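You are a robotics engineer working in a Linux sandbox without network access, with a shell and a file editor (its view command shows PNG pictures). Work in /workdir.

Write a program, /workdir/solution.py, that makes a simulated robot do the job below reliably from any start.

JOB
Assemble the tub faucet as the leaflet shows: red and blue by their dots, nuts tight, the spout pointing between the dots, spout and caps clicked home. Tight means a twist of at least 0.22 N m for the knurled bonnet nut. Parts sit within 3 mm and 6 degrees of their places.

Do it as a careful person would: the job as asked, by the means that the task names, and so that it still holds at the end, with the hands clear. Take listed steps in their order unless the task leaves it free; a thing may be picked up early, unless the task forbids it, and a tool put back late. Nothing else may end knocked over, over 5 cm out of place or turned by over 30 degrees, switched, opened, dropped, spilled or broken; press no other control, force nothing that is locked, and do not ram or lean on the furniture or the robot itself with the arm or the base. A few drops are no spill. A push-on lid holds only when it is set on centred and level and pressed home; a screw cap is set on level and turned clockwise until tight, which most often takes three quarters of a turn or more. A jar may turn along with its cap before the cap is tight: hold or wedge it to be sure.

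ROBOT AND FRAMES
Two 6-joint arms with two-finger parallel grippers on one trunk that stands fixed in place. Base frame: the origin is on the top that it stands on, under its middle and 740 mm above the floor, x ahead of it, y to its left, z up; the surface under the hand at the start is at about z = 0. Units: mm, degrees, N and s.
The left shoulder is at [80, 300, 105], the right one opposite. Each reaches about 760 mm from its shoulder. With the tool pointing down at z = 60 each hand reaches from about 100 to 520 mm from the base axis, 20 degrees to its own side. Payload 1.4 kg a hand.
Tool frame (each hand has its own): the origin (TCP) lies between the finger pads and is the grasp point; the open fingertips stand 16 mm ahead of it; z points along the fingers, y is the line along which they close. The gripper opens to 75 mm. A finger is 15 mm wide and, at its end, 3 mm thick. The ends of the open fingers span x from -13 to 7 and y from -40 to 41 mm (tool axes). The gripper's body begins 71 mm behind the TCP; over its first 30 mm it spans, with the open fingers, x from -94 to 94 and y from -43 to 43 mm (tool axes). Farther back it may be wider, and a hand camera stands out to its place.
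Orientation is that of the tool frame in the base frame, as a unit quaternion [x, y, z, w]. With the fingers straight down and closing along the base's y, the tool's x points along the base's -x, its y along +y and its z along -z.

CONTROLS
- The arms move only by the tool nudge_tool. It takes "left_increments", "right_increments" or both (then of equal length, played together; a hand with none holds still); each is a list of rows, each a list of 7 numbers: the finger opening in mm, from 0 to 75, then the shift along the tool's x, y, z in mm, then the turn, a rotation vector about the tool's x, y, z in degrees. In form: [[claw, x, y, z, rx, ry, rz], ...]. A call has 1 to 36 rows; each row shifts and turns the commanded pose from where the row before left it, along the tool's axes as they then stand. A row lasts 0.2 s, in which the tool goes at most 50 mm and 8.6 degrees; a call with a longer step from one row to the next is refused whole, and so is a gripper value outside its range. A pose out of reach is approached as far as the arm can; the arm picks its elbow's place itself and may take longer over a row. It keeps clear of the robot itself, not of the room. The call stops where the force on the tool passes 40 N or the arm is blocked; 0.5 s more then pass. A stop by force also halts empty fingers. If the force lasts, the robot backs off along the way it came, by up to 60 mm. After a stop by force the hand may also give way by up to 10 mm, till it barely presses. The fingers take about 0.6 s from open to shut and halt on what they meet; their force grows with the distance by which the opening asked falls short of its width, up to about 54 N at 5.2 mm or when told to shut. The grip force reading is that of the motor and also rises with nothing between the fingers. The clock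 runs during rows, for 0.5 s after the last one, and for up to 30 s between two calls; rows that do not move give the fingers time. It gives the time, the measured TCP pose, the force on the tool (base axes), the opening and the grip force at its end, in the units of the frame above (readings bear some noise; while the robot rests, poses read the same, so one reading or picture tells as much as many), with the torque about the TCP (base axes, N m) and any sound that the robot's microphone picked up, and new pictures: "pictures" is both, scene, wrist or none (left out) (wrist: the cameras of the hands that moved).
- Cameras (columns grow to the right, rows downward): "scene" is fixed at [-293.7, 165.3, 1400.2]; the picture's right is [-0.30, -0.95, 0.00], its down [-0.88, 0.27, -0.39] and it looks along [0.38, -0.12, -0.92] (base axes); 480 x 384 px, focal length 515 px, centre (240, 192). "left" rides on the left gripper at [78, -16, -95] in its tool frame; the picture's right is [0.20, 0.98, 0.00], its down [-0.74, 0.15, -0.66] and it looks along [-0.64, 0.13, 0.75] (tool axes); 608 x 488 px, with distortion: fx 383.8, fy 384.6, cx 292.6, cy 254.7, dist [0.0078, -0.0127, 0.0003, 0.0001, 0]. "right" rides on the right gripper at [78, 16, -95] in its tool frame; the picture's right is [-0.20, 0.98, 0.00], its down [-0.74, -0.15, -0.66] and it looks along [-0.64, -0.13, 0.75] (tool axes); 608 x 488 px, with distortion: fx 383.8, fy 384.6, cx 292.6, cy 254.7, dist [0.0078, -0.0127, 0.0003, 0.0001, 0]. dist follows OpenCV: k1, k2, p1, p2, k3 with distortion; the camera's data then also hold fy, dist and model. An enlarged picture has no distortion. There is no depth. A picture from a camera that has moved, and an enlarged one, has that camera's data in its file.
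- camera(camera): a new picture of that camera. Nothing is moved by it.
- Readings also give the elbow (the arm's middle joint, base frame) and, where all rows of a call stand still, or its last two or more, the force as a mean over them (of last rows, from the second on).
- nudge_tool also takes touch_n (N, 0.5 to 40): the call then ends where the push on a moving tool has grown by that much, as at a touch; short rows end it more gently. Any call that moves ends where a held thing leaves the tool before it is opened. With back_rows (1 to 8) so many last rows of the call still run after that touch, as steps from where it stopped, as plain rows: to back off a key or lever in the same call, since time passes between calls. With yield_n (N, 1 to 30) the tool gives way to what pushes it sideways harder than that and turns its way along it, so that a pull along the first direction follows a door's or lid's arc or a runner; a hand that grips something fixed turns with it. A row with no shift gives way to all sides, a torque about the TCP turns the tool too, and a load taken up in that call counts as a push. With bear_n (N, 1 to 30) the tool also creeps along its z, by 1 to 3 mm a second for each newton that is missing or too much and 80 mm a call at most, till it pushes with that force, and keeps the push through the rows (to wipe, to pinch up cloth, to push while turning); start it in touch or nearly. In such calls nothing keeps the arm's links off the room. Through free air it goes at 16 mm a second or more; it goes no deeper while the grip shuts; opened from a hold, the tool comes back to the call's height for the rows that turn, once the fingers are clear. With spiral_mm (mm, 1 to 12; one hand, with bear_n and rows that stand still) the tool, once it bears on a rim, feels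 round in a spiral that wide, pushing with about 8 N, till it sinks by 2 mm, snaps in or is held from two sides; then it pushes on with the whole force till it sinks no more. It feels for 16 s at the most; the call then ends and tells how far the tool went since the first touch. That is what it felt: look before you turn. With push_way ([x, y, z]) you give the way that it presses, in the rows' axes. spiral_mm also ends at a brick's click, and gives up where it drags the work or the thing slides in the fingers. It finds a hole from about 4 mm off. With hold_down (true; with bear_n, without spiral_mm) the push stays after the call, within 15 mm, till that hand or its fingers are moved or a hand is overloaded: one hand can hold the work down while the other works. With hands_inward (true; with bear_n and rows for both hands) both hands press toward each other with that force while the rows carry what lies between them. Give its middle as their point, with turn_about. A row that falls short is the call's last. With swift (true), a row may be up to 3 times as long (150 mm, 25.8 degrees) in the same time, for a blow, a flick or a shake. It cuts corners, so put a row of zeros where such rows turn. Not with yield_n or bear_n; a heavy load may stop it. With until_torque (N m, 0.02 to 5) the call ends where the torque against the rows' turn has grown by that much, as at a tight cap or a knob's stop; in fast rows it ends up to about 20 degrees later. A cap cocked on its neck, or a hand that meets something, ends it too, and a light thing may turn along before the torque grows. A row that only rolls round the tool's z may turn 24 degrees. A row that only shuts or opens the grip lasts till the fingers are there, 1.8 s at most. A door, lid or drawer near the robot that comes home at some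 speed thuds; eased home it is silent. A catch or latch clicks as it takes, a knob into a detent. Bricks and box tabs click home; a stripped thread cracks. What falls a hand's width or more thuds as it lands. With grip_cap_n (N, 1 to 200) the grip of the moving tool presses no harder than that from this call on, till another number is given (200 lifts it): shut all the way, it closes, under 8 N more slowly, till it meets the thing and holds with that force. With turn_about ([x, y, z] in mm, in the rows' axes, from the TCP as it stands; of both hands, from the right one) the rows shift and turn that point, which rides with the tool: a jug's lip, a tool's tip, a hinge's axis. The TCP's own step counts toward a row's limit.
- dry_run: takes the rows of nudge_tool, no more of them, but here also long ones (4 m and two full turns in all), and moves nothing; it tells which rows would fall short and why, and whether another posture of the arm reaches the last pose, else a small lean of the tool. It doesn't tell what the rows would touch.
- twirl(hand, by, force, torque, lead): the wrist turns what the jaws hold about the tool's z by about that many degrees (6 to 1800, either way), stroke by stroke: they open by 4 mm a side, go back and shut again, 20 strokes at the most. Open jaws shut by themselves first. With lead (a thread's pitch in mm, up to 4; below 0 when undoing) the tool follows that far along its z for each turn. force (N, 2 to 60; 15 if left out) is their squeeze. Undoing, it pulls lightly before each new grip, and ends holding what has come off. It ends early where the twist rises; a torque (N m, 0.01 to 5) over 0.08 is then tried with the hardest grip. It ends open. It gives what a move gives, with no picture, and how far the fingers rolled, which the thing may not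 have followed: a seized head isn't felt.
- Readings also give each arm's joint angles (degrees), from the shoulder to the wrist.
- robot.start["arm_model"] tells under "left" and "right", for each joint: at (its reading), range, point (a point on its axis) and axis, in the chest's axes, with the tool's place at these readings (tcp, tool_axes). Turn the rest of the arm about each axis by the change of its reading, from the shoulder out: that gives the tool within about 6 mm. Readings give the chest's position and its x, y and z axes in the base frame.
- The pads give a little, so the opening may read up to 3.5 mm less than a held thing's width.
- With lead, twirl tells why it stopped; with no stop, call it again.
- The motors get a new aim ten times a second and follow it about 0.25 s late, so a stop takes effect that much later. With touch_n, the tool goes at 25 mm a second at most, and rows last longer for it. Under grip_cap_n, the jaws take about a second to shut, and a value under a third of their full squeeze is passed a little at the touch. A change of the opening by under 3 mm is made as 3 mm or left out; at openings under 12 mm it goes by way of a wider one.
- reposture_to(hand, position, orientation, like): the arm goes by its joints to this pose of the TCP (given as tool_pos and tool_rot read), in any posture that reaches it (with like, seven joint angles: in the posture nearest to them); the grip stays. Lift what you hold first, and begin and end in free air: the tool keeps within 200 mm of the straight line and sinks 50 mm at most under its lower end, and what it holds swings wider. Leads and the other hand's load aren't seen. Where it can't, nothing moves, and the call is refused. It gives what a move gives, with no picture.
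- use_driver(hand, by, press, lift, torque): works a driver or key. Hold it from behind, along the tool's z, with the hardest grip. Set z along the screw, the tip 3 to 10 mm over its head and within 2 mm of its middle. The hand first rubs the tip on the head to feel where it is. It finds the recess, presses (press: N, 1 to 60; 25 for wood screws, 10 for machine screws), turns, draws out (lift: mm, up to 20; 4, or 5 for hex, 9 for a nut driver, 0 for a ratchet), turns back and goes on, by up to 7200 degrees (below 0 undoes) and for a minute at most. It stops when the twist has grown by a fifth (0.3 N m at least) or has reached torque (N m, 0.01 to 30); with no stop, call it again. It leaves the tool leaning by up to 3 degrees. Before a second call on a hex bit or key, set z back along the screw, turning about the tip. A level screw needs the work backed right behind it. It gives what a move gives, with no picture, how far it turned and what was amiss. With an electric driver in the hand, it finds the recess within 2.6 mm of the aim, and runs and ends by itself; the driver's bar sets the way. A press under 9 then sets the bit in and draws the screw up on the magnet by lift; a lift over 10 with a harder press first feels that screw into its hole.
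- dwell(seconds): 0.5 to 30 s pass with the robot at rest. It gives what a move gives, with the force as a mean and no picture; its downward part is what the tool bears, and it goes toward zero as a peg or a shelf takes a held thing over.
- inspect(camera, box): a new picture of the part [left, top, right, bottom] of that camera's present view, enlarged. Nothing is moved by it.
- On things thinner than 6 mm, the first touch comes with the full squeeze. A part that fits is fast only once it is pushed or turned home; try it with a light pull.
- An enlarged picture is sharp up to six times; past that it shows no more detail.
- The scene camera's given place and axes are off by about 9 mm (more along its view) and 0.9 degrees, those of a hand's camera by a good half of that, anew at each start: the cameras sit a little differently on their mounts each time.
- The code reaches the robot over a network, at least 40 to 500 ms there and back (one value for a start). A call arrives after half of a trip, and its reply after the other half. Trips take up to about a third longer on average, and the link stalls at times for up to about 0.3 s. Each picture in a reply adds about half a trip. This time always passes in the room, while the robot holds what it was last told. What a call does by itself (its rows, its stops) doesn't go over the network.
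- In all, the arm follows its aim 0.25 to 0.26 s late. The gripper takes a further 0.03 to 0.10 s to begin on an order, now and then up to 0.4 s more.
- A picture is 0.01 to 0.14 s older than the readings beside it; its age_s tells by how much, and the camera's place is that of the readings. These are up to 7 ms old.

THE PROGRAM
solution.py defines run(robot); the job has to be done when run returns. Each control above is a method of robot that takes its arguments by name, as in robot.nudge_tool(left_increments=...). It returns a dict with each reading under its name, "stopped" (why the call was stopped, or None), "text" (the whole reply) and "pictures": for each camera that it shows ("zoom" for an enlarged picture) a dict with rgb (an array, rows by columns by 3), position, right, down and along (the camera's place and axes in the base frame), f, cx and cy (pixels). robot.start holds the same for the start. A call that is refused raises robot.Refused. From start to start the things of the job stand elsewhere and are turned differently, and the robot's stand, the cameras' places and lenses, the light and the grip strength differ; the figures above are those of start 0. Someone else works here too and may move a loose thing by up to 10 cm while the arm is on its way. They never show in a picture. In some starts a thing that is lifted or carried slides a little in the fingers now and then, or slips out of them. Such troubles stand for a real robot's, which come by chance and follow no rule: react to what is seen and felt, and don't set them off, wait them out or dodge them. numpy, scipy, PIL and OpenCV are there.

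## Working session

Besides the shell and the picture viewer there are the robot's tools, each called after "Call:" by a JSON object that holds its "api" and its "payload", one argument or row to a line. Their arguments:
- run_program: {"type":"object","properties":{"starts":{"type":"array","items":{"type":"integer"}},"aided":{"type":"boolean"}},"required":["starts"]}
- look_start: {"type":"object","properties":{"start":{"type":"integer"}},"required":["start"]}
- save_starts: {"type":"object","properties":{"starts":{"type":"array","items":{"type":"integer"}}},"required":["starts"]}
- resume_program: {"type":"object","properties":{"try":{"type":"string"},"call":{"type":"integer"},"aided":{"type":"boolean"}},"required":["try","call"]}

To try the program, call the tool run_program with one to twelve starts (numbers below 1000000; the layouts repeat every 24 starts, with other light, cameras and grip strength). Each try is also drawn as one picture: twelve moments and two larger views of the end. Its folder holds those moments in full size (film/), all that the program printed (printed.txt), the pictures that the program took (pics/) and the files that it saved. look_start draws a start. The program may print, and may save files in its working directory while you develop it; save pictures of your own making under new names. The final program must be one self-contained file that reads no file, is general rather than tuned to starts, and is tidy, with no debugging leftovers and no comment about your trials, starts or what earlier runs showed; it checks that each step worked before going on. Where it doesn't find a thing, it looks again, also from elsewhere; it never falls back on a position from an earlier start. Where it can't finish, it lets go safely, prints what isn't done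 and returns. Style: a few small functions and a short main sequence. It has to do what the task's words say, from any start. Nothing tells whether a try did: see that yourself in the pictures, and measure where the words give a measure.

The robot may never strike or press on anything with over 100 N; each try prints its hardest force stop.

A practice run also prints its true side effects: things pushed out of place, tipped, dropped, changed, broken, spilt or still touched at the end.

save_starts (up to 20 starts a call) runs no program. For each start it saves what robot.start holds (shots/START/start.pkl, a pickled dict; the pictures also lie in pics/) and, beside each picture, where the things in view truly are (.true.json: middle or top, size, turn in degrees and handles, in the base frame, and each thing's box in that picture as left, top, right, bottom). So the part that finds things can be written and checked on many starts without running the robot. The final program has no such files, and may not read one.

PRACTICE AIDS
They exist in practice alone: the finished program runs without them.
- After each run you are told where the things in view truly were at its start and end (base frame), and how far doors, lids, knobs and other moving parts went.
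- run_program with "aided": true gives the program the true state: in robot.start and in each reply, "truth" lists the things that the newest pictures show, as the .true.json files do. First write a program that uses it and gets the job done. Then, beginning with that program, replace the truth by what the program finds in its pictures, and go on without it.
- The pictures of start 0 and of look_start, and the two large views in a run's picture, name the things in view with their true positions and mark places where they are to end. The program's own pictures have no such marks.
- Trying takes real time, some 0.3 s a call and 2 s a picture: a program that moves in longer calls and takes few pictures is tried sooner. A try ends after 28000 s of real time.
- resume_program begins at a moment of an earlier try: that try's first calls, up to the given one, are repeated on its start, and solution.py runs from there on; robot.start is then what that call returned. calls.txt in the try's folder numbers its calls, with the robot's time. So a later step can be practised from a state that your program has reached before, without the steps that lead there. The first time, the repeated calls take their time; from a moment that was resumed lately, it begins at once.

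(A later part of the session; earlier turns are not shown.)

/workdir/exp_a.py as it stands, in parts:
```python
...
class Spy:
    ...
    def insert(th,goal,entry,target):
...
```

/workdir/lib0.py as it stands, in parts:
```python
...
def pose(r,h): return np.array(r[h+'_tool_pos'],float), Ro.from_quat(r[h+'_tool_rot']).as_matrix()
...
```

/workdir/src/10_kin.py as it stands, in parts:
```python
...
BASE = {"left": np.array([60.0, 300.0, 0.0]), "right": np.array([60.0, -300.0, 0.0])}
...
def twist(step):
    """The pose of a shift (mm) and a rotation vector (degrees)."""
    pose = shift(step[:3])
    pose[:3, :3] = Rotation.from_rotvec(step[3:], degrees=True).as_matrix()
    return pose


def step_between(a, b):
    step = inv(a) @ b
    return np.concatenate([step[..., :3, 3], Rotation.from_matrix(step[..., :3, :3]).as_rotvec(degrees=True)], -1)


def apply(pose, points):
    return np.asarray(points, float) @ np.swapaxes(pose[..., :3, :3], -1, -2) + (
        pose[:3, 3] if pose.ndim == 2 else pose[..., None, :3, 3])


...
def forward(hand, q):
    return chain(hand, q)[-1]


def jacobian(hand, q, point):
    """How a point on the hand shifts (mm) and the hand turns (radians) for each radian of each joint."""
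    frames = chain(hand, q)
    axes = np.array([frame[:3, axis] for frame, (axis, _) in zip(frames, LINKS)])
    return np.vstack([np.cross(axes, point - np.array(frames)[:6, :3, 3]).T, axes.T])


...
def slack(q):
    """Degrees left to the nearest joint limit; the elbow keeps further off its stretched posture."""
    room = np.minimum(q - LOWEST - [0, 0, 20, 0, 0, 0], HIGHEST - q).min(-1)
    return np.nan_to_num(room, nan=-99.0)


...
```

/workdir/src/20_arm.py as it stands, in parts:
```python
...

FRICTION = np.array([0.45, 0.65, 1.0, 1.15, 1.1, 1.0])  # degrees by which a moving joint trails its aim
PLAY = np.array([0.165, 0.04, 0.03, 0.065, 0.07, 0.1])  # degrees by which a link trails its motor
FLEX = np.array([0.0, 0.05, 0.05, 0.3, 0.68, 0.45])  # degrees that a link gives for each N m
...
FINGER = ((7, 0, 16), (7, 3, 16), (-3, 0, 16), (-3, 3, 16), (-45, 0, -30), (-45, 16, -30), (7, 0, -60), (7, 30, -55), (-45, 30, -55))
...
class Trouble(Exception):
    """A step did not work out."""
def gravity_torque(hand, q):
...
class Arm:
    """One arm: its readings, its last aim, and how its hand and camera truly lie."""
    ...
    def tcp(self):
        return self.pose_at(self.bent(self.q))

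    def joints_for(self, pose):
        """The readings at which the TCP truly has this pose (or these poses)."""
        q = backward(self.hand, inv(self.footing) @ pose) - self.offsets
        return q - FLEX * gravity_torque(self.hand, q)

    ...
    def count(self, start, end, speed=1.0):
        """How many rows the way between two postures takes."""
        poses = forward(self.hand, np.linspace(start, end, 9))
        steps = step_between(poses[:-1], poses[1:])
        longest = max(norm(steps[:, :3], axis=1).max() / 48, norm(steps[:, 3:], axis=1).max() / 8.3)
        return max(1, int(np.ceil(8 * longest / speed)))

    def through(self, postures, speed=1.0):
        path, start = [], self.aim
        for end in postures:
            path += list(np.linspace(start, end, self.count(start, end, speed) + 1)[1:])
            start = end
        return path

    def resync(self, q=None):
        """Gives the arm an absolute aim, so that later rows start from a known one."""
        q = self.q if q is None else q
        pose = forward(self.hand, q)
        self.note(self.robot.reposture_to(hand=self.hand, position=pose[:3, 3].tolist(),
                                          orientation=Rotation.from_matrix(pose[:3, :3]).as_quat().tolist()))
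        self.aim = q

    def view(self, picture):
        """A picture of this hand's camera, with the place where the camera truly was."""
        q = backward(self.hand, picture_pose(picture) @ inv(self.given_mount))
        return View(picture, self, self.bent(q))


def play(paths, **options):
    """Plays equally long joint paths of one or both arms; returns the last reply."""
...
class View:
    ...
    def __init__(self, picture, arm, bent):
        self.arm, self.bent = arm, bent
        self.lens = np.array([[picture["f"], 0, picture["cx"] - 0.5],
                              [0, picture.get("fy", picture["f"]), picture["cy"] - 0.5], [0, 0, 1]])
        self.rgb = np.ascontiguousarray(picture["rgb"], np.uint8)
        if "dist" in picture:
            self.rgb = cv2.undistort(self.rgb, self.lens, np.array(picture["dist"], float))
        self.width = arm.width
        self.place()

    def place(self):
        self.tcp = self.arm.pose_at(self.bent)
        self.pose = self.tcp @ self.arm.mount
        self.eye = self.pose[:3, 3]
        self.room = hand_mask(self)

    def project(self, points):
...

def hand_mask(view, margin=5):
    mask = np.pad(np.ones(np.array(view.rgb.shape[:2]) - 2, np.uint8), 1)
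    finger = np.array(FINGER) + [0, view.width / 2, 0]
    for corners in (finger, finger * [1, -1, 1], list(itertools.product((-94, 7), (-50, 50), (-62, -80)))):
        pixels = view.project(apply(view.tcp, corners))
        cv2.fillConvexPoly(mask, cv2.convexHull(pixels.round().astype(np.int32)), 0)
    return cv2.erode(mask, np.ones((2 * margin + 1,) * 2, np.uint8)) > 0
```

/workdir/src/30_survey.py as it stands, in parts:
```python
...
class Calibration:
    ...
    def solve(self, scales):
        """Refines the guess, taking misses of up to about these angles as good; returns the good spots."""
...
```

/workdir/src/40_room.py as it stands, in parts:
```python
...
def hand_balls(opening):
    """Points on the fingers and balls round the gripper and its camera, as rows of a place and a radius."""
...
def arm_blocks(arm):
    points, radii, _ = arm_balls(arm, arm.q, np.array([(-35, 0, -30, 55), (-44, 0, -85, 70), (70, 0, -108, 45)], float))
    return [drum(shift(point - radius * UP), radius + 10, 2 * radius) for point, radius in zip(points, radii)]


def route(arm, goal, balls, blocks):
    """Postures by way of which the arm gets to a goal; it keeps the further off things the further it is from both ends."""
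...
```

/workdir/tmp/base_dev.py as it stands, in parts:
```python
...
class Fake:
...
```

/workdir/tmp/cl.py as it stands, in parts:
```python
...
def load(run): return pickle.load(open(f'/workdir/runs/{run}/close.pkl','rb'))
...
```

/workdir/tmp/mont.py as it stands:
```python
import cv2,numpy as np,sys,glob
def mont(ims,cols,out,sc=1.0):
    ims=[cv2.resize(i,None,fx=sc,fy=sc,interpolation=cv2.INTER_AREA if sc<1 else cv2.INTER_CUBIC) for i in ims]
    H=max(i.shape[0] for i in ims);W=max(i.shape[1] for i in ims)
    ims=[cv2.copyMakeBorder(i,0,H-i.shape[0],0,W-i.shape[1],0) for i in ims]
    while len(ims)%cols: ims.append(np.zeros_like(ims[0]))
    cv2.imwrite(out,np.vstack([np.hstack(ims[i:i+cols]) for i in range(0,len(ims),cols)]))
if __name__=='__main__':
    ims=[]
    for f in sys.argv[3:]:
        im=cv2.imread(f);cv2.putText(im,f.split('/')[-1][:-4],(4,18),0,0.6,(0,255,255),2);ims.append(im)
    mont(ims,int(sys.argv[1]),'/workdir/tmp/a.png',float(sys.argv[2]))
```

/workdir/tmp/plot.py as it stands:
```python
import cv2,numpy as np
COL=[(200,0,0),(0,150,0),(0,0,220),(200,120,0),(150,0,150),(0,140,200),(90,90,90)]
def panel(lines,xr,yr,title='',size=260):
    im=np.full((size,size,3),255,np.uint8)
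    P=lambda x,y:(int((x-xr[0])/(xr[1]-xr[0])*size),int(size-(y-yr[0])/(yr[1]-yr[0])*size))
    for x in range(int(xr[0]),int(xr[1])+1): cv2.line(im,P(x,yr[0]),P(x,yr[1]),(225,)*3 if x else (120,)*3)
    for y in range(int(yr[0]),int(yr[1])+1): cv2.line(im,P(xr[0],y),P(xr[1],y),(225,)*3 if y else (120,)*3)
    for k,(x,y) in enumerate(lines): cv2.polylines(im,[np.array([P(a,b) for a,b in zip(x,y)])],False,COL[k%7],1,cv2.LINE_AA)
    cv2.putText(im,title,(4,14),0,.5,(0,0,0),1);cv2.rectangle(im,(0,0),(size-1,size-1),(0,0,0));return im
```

View /workdir/tmp/b.png

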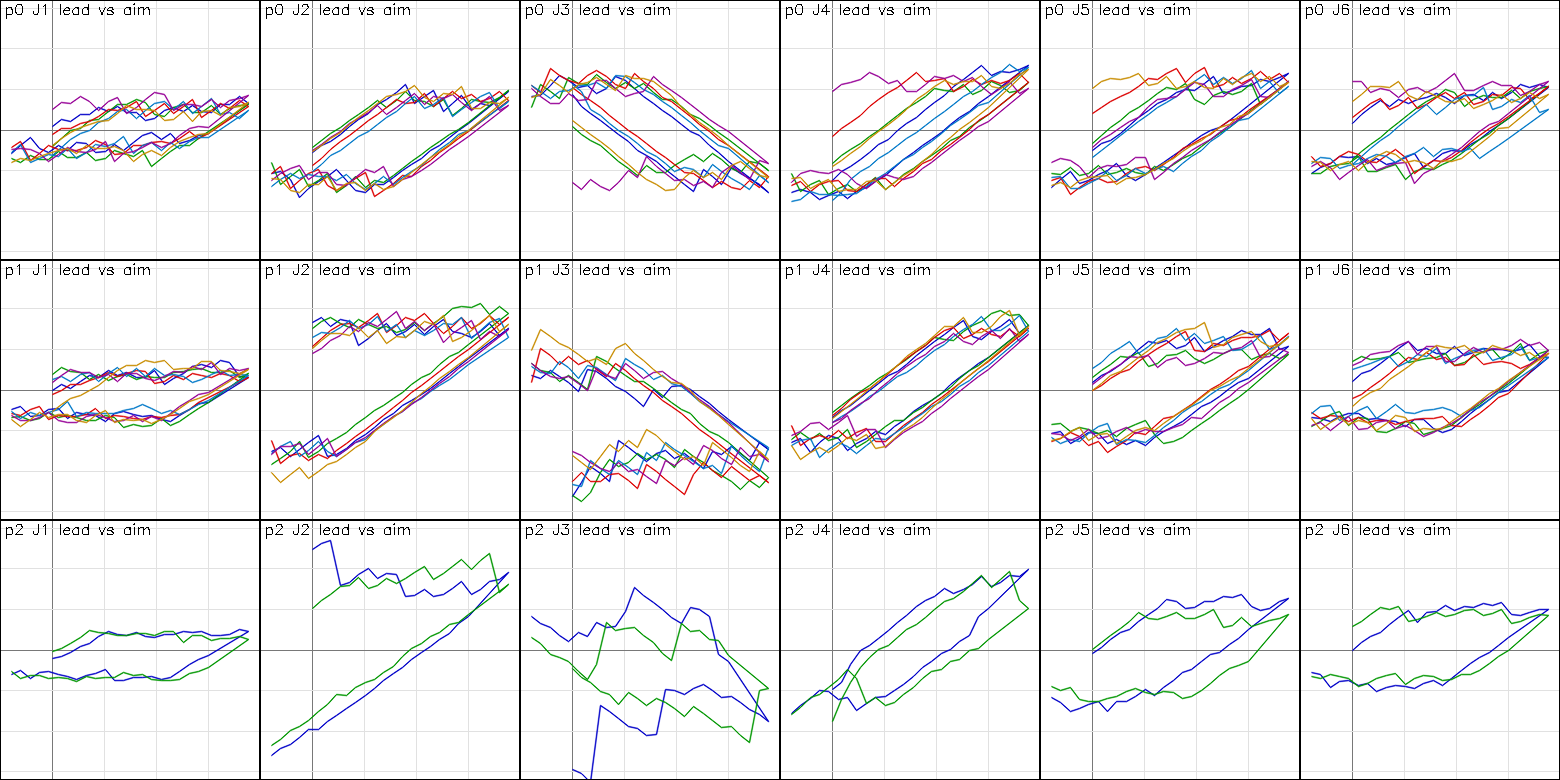

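```bash
cd /workdir && cat > tmp/id2.py <<'E'
exec(open('/workdir/tmp/base_dev.py').read())
DD=[pickle.load(open(f'runs/012_start{s}/id.pkl','rb')) for s in(0,15,17)]
S=np.array([1,1,-1,1,1,1.])
def get(f): return [l for D in DD for d in D if f(d[0]) for l in d[1]]
fm=lambda X:' '.join(f'{m:5.2f}±{s:.2f}' for m,s in zip(X.mean(0),X.std(0)))
for pn in range(3):
    L=get(lambda t:t[:2]==(pn,'stair'));print('posture',pn,gravity_torque('left',L[0][3]))
    for n in(1,2,3,5,8,14):
        for s in(1,-1):
            L=get(lambda t:t[:2]==(pn,'ramp') and t[3:]==(n,s) and t[2]==(5.5 if n>1 else 3.5));print(' ramp',n,s,fm(np.array([l[2][-1]-l[3] for l in L])))
    for A in(1.5,2,2.5,3,3.5):
        L=get(lambda t:t[:3]==(pn,'pulse',A) and t[3]==1);M=get(lambda t:t[:3]==(pn,'pulse',A) and t[3]==-1);print(' pulse',A,fm(np.array([l[3]-l[1] for l in L])),'|',np.array([l[3]-l[1] for l in M]).mean(0))
    L=get(lambda t:t[:2]==(pn,'dither'));print(' dither',fm(np.array([l[2][-1]-l[3] for l in L])))
E
python3 tmp/id2.py
```

```text
posture 0 [ 0.    3.76  5.84  0.79 -0.01  0.  ]
 ramp 1 1  0.62±0.24  0.88±0.21 -1.28±0.28  1.07±0.26  0.99±0.19  1.07±0.16
 ramp 1 -1 -0.56±0.16 -1.01±0.17  0.95±0.34 -1.58±0.16 -1.54±0.24 -1.27±0.18
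 ramp 2 1  0.46±0.17  0.81±0.15 -1.45±0.14  1.82±0.18  1.41±0.13  1.26±0.12
 ramp 2 -1 -0.64±0.15 -0.76±0.15  0.79±0.24 -1.60±0.26 -1.65±0.28 -1.26±0.19
 ramp 3 1  0.62±0.19  0.90±0.22 -1.46±0.21  1.80±0.11  1.54±0.25  1.25±0.16
 ramp 3 -1 -0.54±0.11 -0.77±0.11  0.73±0.11 -1.53±0.23 -1.38±0.27 -1.01±0.16
 ramp 5 1  0.47±0.12  0.77±0.15 -1.41±0.11  1.65±0.15  1.32±0.19  1.07±0.14
 ramp 5 -1 -0.68±0.15 -1.04±0.09  0.92±0.14 -1.45±0.22 -1.36±0.19 -1.11±0.15
 ramp 8 1  0.52±0.17  0.86±0.23 -1.36±0.34  1.48±0.20  1.22±0.27  0.88±0.17
 ramp 8 -1 -0.66±0.13 -1.09±0.22  0.88±0.07 -1.34±0.15 -1.33±0.15 -1.05±0.13
 ramp 14 1  0.47±0.15  0.90±0.09 -1.43±0.22  1.44±0.22  1.20±0.16  0.86±0.18
 ramp 14 -1 -0.64±0.09 -1.19±0.11  0.98±0.15 -1.40±0.15 -1.28±0.20 -0.94±0.11
 pulse 1.5  0.17±0.11  0.21±0.15 -0.00±0.03  0.01±0.01  0.05±0.05  0.15±0.07 | [-0.2  -0.01  0.08 -0.   -0.05 -0.15]
 pulse 2  0.45±0.17  0.49±0.18 -0.08±0.16  0.05±0.06  0.18±0.13  0.35±0.13 | [-0.5  -0.24  0.56 -0.15 -0.17 -0.36]
 pulse 2.5  0.67±0.19  0.83±0.16 -0.30±0.20  0.19±0.12  0.36±0.11  0.47±0.12 | [-0.5  -0.47  0.87 -0.37 -0.22 -0.52]
 pulse 3  0.47±0.12  1.16±0.17 -0.60±0.15  0.41±0.11  0.43±0.18  0.59±0.10 | [-0.51 -0.78  1.15 -0.49 -0.45 -0.72]
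 pulse 3.5  0.58±0.28  1.27±0.22 -0.81±0.18  0.61±0.19  0.77±0.15  0.84±0.12 | [-0.45 -0.97  1.47 -0.79 -0.64 -0.87]
 dither -0.12±0.15 -0.31±0.18 -0.14±0.29  0.02±0.44 -0.15±0.39 -0.07±0.27
posture 1 [ 0.    8.01  6.09  0.93  0.   -0.  ]
 ramp 1 1  0.30±0.12  0.86±0.23 -1.61±0.40  1.27±0.25  1.04±0.10  1.08±0.22
 ramp 1 -1 -0.44±0.10 -1.82±0.28  0.85±0.44 -1.53±0.37 -1.47±0.17 -1.08±0.08
 ramp 2 1  0.16±0.15  1.58±0.28 -1.87±0.40  2.04±0.26  1.34±0.34  1.21±0.17
 ramp 2 -1 -0.41±0.15 -1.53±0.19  0.78±0.41 -1.67±0.22 -1.64±0.22 -1.10±0.10
 ramp 3 1  0.30±0.08  1.45±0.24 -1.89±0.34  1.99±0.34  1.43±0.17  1.25±0.13
 ramp 3 -1 -0.50±0.18 -1.52±0.09  0.92±0.27 -1.56±0.22 -1.35±0.36 -0.87±0.15
 ramp 5 1  0.26±0.14  1.39±0.20 -1.65±0.37  1.71±0.23  1.19±0.13  1.03±0.18
 ramp 5 -1 -0.58±0.13 -1.55±0.13  0.89±0.26 -1.56±0.09 -1.25±0.22 -0.90±0.19
 ramp 8 1  0.30±0.06  1.41±0.10 -1.67±0.26  1.67±0.19  1.17±0.16  0.98±0.07
 ramp 8 -1 -0.58±0.12 -1.70±0.17  0.93±0.30 -1.44±0.22 -1.26±0.21 -0.87±0.14
 ramp 14 1  0.39±0.15  1.33±0.11 -1.64±0.21  1.67±0.23  1.18±0.16  0.94±0.21
 ramp 14 -1 -0.58±0.07 -1.67±0.19  0.85±0.17 -1.34±0.26 -1.20±0.18 -0.80±0.16
 pulse 1.5  0.17±0.09  0.01±0.02 -0.00±0.02  0.01±0.03  0.04±0.06  0.11±0.08 | [-0.12  0.    0.31 -0.07 -0.04 -0.16]
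 pulse 2  0.58±0.15  0.02±0.04 -0.02±0.03  0.01±0.04  0.19±0.12  0.26±0.13 | [-0.4  -0.03  0.67 -0.18 -0.12 -0.37]
 pulse 2.5  0.71±0.10  0.27±0.22 -0.24±0.26  0.17±0.16  0.39±0.15  0.49±0.08 | [-0.53 -0.02  0.78 -0.31 -0.32 -0.65]
 pulse 3  0.56±0.16  0.57±0.31 -0.42±0.45  0.25±0.15  0.54±0.18  0.58±0.11 | [-0.44 -0.16  1.17 -0.49 -0.5  -0.85]
 pulse 3.5  0.53±0.18  0.79±0.25 -0.64±0.44  0.50±0.20  0.73±0.16  0.74±0.16 | [-0.33 -0.46  1.46 -0.8  -0.61 -0.89]
 dither -0.20±0.13 -0.19±0.48 -0.27±0.29  0.16±0.40 -0.13±0.40  0.00±0.27
posture 2 [ 0.   11.41  6.67  1.49 -0.    0.  ]
 ramp 1 1  0.08±0.05 -0.15±0.07 -1.67±0.14  0.83±0.02  0.85±0.12  0.97±0.12
 ramp 1 -1 -0.20±0.04 -2.75±0.06  1.42±0.28 -2.01±0.11 -1.38±0.06 -1.08±0.04
 ramp 2 1 -0.12±0.11  1.94±0.14 -1.44±0.35  2.04±0.06  1.39±0.33  1.23±0.10
 ramp 2 -1 -0.18±0.09 -2.28±0.51  1.30±1.11 -1.74±0.77 -1.04±0.09 -0.93±0.16
 ramp 3 1  0.23±0.16  1.27±0.39 -0.41±0.49  1.48±0.11  1.47±0.16  1.35±0.21
 ramp 3 -1 -0.29±0.17 -2.08±0.05  0.35±0.15 -1.62±0.29 -1.54±0.03 -1.07±0.11
 ramp 5 1  0.20±0.06  1.68±0.58 -1.77±0.36  1.97±0.09  1.17±0.19  1.12±0.03
 ramp 5 -1 -0.38±0.13 -2.10±0.11  0.81±0.19 -1.56±0.16 -1.24±0.07 -0.79±0.05
 ramp 8 1  0.33±0.10  1.48±0.05 -1.13±0.06  1.47±0.28  1.22±0.23  1.09±0.06
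 ramp 8 -1 -0.57±0.09 -2.50±0.04  1.52±0.02 -1.83±0.06 -1.21±0.14 -0.94±0.00
 ramp 14 1  0.25±0.09  2.01±0.12 -1.70±0.02  2.12±0.04  0.85±0.09  0.91±0.05
 ramp 14 -1 -0.72±0.03 -2.45±0.16  1.10±0.00 -1.72±0.29 -1.19±0.15 -0.79±0.04
 pulse 1.5  0.20±0.06  0.00±0.02 -0.28±0.21  0.09±0.07  0.07±0.09  0.03±0.01 | [-0.06  0.    0.34 -0.04 -0.04 -0.1 ]
 pulse 2  0.64±0.06  0.03±0.04 -0.38±0.38  0.15±0.20  0.31±0.15  0.19±0.04 | [-0.34 -0.01  0.7  -0.23 -0.12 -0.34]
 pulse 2.5  0.63±0.11  0.01±0.02 -0.16±0.19  0.14±0.15  0.34±0.14  0.37±0.09 | [-0.19  0.02  0.58 -0.31 -0.33 -0.56]
 pulse 3  0.55±0.31  0.30±0.26 -0.26±0.84  0.29±0.15  0.57±0.20  0.57±0.08 | [-0.13 -0.08  1.05 -0.39 -0.44 -0.68]
 pulse 3.5  0.53±0.25  0.20±0.21  0.10±1.10  0.28±0.26  0.84±0.16  0.84±0.10 | [-0.27 -0.09  1.36 -0.6  -0.72 -0.95]
 dither -0.32±0.11 -0.54±0.33 -0.35±0.75  0.02±0.57 -0.25±0.39 -0.05±0.32
```

```bash
cd /workdir && cat > tmp/id3.py <<'E'
exec(open('/workdir/tmp/base_dev.py').read())
from scipy.optimize import least_squares
DD=[pickle.load(open(f'runs/012_start{s}/id.pkl','rb')) for s in(0,15,17)]
R=[(h,l) for D in DD for d in D for h,l in zip(BASE,d[1]) if d[0][1] in('stair','ramp')][::3]
J=np.array([jacobian(h,l[3],forward(h,l[3])[:3,3])*np.array([.001]*3+[1]*3)[:,None] for h,l in R]);L=np.array([l[2][-1]-l[3] for h,l in R]);W=np.array([l[4]+l[5] for h,l in R])
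def pred(x):
    K=x[:6];w=np.r_[1,1,1,x[6],x[6],x[6]];A=np.swapaxes(J,1,2)*w[:,None]
    N=np.swapaxes(A,1,2)@A+np.diag([x[7]**2]*3+[x[8]**2]*3)
    return -np.linalg.solve(N,(np.swapaxes(A,1,2)@(K*L*w)[...,None]))[...,0]
r=least_squares(lambda x:((pred(x)-W)*[1,1,1,20,20,20]).ravel(),[1.4,1.4,1.4,.17,.17,.17,1,.05,.5]);np.set_printoptions(precision=3);print(r.x,(pred(r.x)-W).std(0),W.std(0))
# per-arm friction variation
for pn in(0,1):
  for D in DD:
    for a in range(2):
        f=lambda s:np.mean([d[1][a][2][-1]-d[1][a][3] for d in D if d[0][:2]==(pn,'ramp') and d[0][3]>=5 and d[0][4]==s],0)
        print(pn,abs(f(1)-f(-1)).round(2)/2,((f(1)+f(-1))/2).round(2))
E
python3 tmp/id3.py; sed -n 39,41p runs/011_start11/spy.txt
```

```text
[ 0.518  0.051  1.055 -0.241  0.212  0.462  1.187 -0.     3.575] [0.86  0.919 0.997 0.032 0.027 0.023] [1.707 1.969 2.02  0.036 0.034 0.045]
0 [0.54  0.925 1.135 1.58  1.32  1.   ] [-0.07 -0.21 -0.14 -0.   -0.08 -0.  ]
0 [0.625 1.02  1.08  1.335 1.09  1.025] [-0.13 -0.18 -0.13 -0.01 -0.09 -0.1 ]
0 [0.5   0.925 1.29  1.37  1.39  0.89 ] [-0.01 -0.07 -0.28  0.05 -0.03  0.01]
0 [0.58  0.975 1.24  1.595 1.395 0.835] [-0.08 -0.07 -0.3   0.07 -0.01 -0.07]
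0 [0.535 0.945 1.17  1.365 0.99  0.985] [-0.06 -0.13 -0.14 -0.01 -0.   -0.01]
0 [0.56  1.125 1.195 1.475 1.33  0.965] [ 0.01 -0.14 -0.16 -0.02  0.05  0.07]
1 [0.465 1.525 1.185 1.635 1.27  1.03 ] [-0.17 -0.12 -0.48  0.17 -0.16  0.05]
1 [0.52  1.565 1.2   1.46  1.02  0.89 ] [-0.06 -0.18 -0.33  0.06  0.06  0.14]
1 [0.385 1.55  1.435 1.455 1.34  0.885] [-0.11 -0.12 -0.43  0.12 -0.06  0.03]
1 [0.425 1.435 1.155 1.63  1.25  0.75 ] [-0.1  -0.13 -0.41  0.15 -0.    0.12]
1 [0.56  1.42  1.115 1.34  1.05  1.035] [-0.14 -0.16 -0.37  0.13 -0.05  0.08]
1 [0.5   1.58  1.12  1.49  1.25  0.945] [-0.07 -0.23 -0.29  0.13  0.04  0.06]
39 nudge_tool {} time: 81.4 | left_tool_pos: [378.6, -20.9, 94.0] | left_tool_rot: [0.404, 0.908, -0.066, 0.093] | left_wrist_force: [1.6, -2.9, 5.4] | left_wrist_torque: [0.03, 0.06, 0.06] | left_width: 6.8 | left_finger_force: 54.0 | left_joint angles: [44.2, 40.8, 0.0, 55.5, 71.1, 86.5, -3.3] | left_elbow: [197.9, 166.2, 304.9] | right_tool_pos: [225.4, -405.8, 291.7] | right_tool_rot: [0.249, 0.9, -0.106, 0.343] | right_wrist_force: [0.3, -0.6, -2.6] | right_wrist_torque: [-0.01, 0.06, 0.01] | right_width: 59.8 | right_finger_force: 0.1 | right_joint angles: [-31.9, -31.6, 0.0, 93.1, 76.5, 90.5, -1.1] | right_elbow: [-39.9, -237.0, 330.2] | left joints allow a turn about the tool's z of: [110.0, -120.0] | chest position: [-0.3, 0.0, 105.1] | chest axes: [[1.0, 0.0, 0.0001], [0.0, 1.0, 0.0], [-0.0001, 0.0, 1.0]]
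40 nudge_tool {} time: 82.9 | left_tool_pos: [376.6, -22.5, 93.4] | left_tool_rot: [0.407, 0.906, -0.067, 0.094] | left_wrist_force: [3.1, -2.2, 9.0] | left_wrist_torque: [0.05, 0.1, -0.04] | left_width: 6.8 | left_finger_force: 54.2 | left_joint angles: [44.6, 40.4, 0.0, 56.2, 70.6, 86.6, -3.3] | left_elbow: [196.0, 166.2, 306.0] | right_tool_pos: [225.4, -405.8, 291.7] | right_tool_rot: [0.249, 0.9, -0.106, 0.343] | right_wrist_force: [0.5, 1.2, -1.3] | right_wrist_torque: [-0.02, 0.06, 0.01] | right_width: 59.8 | right_finger_force: 0.2 | right_joint angles: [-31.9, -31.6, 0.0, 93.1, 76.5, 90.5, -1.1] | right_elbow: [-39.9, -237.0, 330.2] | left joints allow a turn about the tool's z of: [110.0, -120.0] | chest position: [-0.3, 0.0, 105.1] | chest axes: [[1.0, 0.0, 0.0001], [0.0, 1.0, 0.0], [-0.0001, 0.0, 1.0]]
41 camera {'camera': 'left'} taken
```

```bash
cd /workdir
python3 - <<'E'
p='src/20_arm.py';s=open(p).read()
s=s.replace('FRICTION = np.array([0.45, 0.65, 1.0, 1.15, 1.1, 1.0])  # degrees by which a moving joint trails its aim\n','')
s=s.replace('''        self.width = arm.width
        self.place()''','''        self.width, self.load = arm.width, arm.held and apply(arm.held.hold, arm.held.shape[:, :3])
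        self.place()''')
s=s.replace('''        self.room = hand_mask(self)
''','''        self.room = hand_mask(self)
''')
s=s.replace('''def hand_mask(view, margin=5):
    mask = np.pad(np.ones(np.array(view.rgb.shape[:2]) - 2, np.uint8), 1)
    finger = np.array(FINGER) + [0, view.width / 2, 0]
    for corners in (finger, finger * [1, -1, 1], list(itertools.product((-94, 7), (-50, 50), (-62, -80)))):
''','''def hand_mask(view, margin=5, loaded=True):
    mask = np.pad(np.ones(np.array(view.rgb.shape[:2]) - 2, np.uint8), 1)
    finger = np.array(FINGER) + [0, view.width / 2, 0]
    parts = [finger, finger * [1, -1, 1], list(itertools.product((-94, 7), (-50, 50), (-62, -80)))]
    for corners in parts + ([view.load] if loaded and view.load is not None else []):
''')
open(p,'w').write(s)
E
cat > src/50_moves.py <<'E'
# ---------------------------------------------------------------- moving soft joints with friction

FRICTION = np.array([0.52, 0.47, 0.42, 1.0, 1.2, 0.92])  # degrees by which a moving joint trails its aim
LOADED = np.array([0.0, 0.135, 0.13, 0.55, 0.3, 0.0])  # and more for each N m that it bears
SAG = np.array([0.0, 0.022, 0.045, -0.08, 0.0, 0.0])  # degrees by which it hangs below its aim for each N m
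STIFFNESS = np.radians([80, 80, 80, 10, 10, 10])  # N m for each degree
SUBSETS = np.array(list(itertools.product((0, 1), repeat=6)))


def drag(arm, q, way):
    """By how much the aim must lead the joints if they are to move this way."""
    load = gravity_torque(arm.hand, q)
    return way * (FRICTION + LOADED * abs(load)) - SAG * load


def follow(arm, path):
    steps = np.diff(np.vstack([arm.q, path]), axis=0)
    way = np.clip(steps / 0.02, -1, 1) * (abs(path - arm.q).max(0) > 0.1)
    aims = path + drag(arm, path, way)
    play({arm: arm.through(aims) + [aims[-1]]})


def ease(arm, aim, rows=3):
    rows = max(rows, arm.count(arm.aim, aim))
    play({arm: list(np.linspace(arm.aim, aim, rows + 1)[1:]) + [aim]})


def glide(arm, pose, pace=6.0):
    """Moves the TCP along a straight line, by about so many millimetres in a row and slower at the end."""
    start = arm.tcp()
    step = step_between(start, pose)
    shares = np.linspace(0, 1, int(max(norm(step[:3]), 3 * norm(step[3:])) / pace) + 4)[1:]
    path = arm.joints_for(np.array([start @ twist(step * share) for share in 1 - (1 - shares) ** 1.4]))
    if slack(path).min() < -22:
        raise Trouble(f"a place is out of the {arm.hand} arm's reach")
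    follow(arm, path)


def creep(arm, pose, point, height=1.0):
    """Takes one small step that brings a point of the tool to where this pose puts it; False if none would help.

    Each joint that moves adds an error of its own, so the fewest and finest joints that will do are chosen."""
    now = arm.tcp()
    weights = np.array([2.0, 2.0, 1 / height, 60, 60, 30])
    miss = np.r_[apply(pose, point) - apply(now, point), Rotation.from_matrix(pose[:3, :3] @ now[:3, :3].T).as_rotvec()] * weights
    slopes = np.radians(jacobian(arm.hand, arm.q, apply(now, point))) * weights[:, None]
    steps = np.linalg.pinv(slopes * SUBSETS[:, None], 1e-6) @ miss * SUBSETS
    lead, wanted = arm.aim - arm.q, drag(arm, arm.q, np.sign(steps))
    ready = lead * np.sign(steps) > 0.7 * abs(wanted)
    errors = SUBSETS * (np.where(ready, 0.11, 0.17) + 0.1 * abs(steps)) * norm(slopes, axis=0)
    best = (norm(miss - steps @ slopes.T, axis=1) ** 2 + norm(errors, axis=1) ** 2 + 0.3 * SUBSETS.sum(1)).argmin()
    if best:
        ease(arm, np.where(SUBSETS[best], arm.q + steps[best] + np.where(ready[best], lead, 0.88 * wanted[best]), arm.aim))
    return best > 0


def trim(arm, pose, point, height=1.0):
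    for _ in range(6):
        if not creep(arm, pose, point, height):
            break


def press(arm, pose, point, force):
    """Bears straight down with a point of the tool, so that it pushes with this force once it is at the pose."""
    q = arm.joints_for(pose)
    torque = -force / 1000 * jacobian(arm.hand, q, apply(pose, point))[2]
    ease(arm, q + torque / STIFFNESS + drag(arm, q, np.clip((q - arm.q) / 0.2, -1, 1)), 6)


def grip(arm, opening, **options):
    arm.opening = opening
    play({arm: [arm.aim] * 3}, **options)


def travel(arm, goal, blocks):
    """Takes the hand and its load through free air to a posture."""
    balls = hand_balls(max(arm.opening, arm.width))
    if arm.held:
        points = apply(arm.held.hold, arm.held.shape[::len(arm.held.shape) // 60, :3])
        balls = np.vstack([balls, np.insert(points, 3, 0.0, 1)])
    path = [arm.q]
    for end in route(arm, goal, balls, blocks + arm_blocks(arm.other)):
        shares = np.linspace(0, np.pi, int(1.7 * arm.count(path[-1], end)) + 4)[1:, None]
        path += list(path[-1] + (end - path[-1]) * (1 - np.cos(shares)) / 2)
    follow(arm, np.array(path[1:]))
    if abs(arm.q - goal).max() > 2.0:
        arm.resync(goal)
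E
python3 - <<'E'
exec(open('/workdir/tmp/pl.py').read().split("if __name__")[0])
# route failure in start 3 and 7
for s in(3,7):
    start=pickle.load(open(f'/workdir/shots/{s}/start.pkl','rb'));arms=[Arm(Fake(start),h) for h in BASE]
    n,guess,A,T,extra=pickle.load(open(f'runs/011_start{s}/red.pkl','rb'));print(open(f'runs/011_start{s}/log.txt').read()[-2600:-1300])
E
```

```text
hand 0.68 [-0.51  0.13  0.08  0.31  0.97  0.03] centre [330.08 115.06 119.02] (array([330., 116., 119.]), 0, 42.0)
  target 0.47 [-0.37 -1.   -0.22]
  [31] top left tcp [331.75 113.45 116.52] miss [ 0.87  0.1  -4.75] [ 0.02  0.64 -0.24] lead [-0.37 -1.36  0.81 -0.81 -0.98  0.26] F [3.0, -1.4, 2.5] [0.0, 0.06, 0.03] w 6.5 56.4 
  [35] trim left tcp [330.84 113.84 122.51] miss [-0.04  0.5   1.23] [-0.06 -0.27 -0.21] lead [-0.36  1.28 -1.64  1.3  -0.99  0.26] F [-3.0, 1.4, -1.8] [-0.03, -0.01, 0.02] w 6.5 56.8 
  [36] z17 part 63.5 left tcp [330.57 113.36 115.78] miss [-0.3   0.01  0.51] [ 0.   -0.23 -0.05] lead [-0.27  0.88  0.75 -0.9   0.33  0.96] F [0.1, -0.9, 2.8] [0.01, -0.02, 0.03] w 6.5 57.2 
  [37] z12 part 59.6 left tcp [330.89 113.65 111.89] miss [0.01 0.31 1.62] [ 0.06 -0.27 -0.12] lead [-0.08  0.9   0.98 -1.12 -0.36  0.48] F [1.1, -1.5, 6.0] [0.03, 0.06, 0.02] w 6.5 56.7 
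  [38] z11 part 59.5 left tcp [330.97 113.47 111.79] miss [0.09 0.12 2.52] [-0.04 -0.27 -0.2 ] lead [-0.33  0.87  1.23 -1.32 -1.01  0.49] F [0.7, 0.0, 4.8] [0.03, 0.02, 0.03] w 6.5 57.6 
  truth (array([330., 116., 100.]), 1, 41.0) goal [330. 115.  46.]
  truth after (array([330., 116., 100.]), 1, 41.0)
SAVED red 42
blue cartridge left lean 24.0  1.5177182869427368
Traceback (most recent call last):
er left tcp [301.61 324.82 128.69] miss [-0.54 -0.24 -0.92] [-0.14 -0.07  0.33] lead [ 0.45  0.8  -1.37  1.37  1.17 -1.06] F [-1.8, -1.4, -2.7] [0.07, -0.05, -0.03] w 6.6 50.0 
  inhand 0.65 [-0.84  0.2   0.52  0.26  1.17  0.01] centre [303.   325.09 117.08] (array([303., 326., 118.]), 0, 67.0)
  target 0.31 [-1.61 -0.81 -0.26]
  [30] top left tcp [297.47 324.42 117.36] miss [-2.27  0.46 -3.77] [-0.04  1.26 -0.2 ] lead [-0.44 -1.31  0.63 -1.3  -0.99 -0.85] F [2.4, 0.9, -0.2] [-0.02, 0.04, -0.04] w 6.6 50.2 
  [33] trim left tcp [299.98 324.72 121.25] miss [0.24 0.77 0.12] [ 0.02 -0.08  0.14] lead [-0.42 -1.27 -1.63  1.13 -1.04  0.63] F [0.6, -0.4, -2.2] [-0.02, -0.03, 0.01] w 6.6 50.0 
  [34] z17 part 65.0 left tcp [298.34 324.44 117.17] miss [-1.4   0.49  2.04] [-0.    0.28  0.09] lead [-0.4   0.46  1.33 -1.78 -0.14 -1.1 ] F [1.7, 1.0, 6.8] [0.0, 0.08, -0.07] w 6.6 50.4 
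  [35] z12 part 64.8 left tcp [298.11 324.41 116.96] miss [-1.63  0.45  6.83] [0.03 0.14 0.07] lead [-0.41  0.91  2.19 -2.73  0.02 -1.09] F [2.6, 0.8, 12.2] [-0.02, 0.09, -0.07] w 6.6 50.3 
  truth (array([299., 325., 107.]), 0, 67.0) goal [302.99 324.98  46.  ]
  truth after (array([331., 328.,  80.]), 79, 90.0)
SAVED red 39
blue cartridge left lean 0.0  0.1249047738233297
Traceback (most recent call last):
```

```bash
cd /workdir && ls runs/011_start3/pics | grep png | tail -8 | tr '\n' ' '; python3 - <<'E'
import cv2,glob,sys
sys.path.insert(0,'tmp');from mont import mont
F=['runs/010_start0/pics/026_zoom.png','runs/010_start0/pics/046_zoom.png']+sorted(glob.glob('runs/011_start3/pics/*left.png'))[-2:]
ims=[cv2.imread(f)[::-1,::-1].copy() for f in F];ims=[cv2.resize(i,(608,488)) for i in ims];mont(ims,2,'tmp/b.png')
E
```

```text
018_right.png 019_left.png 019_right.png 025_left.png 036_left.png 040_left.png 051_left.png 054_left.png 
```

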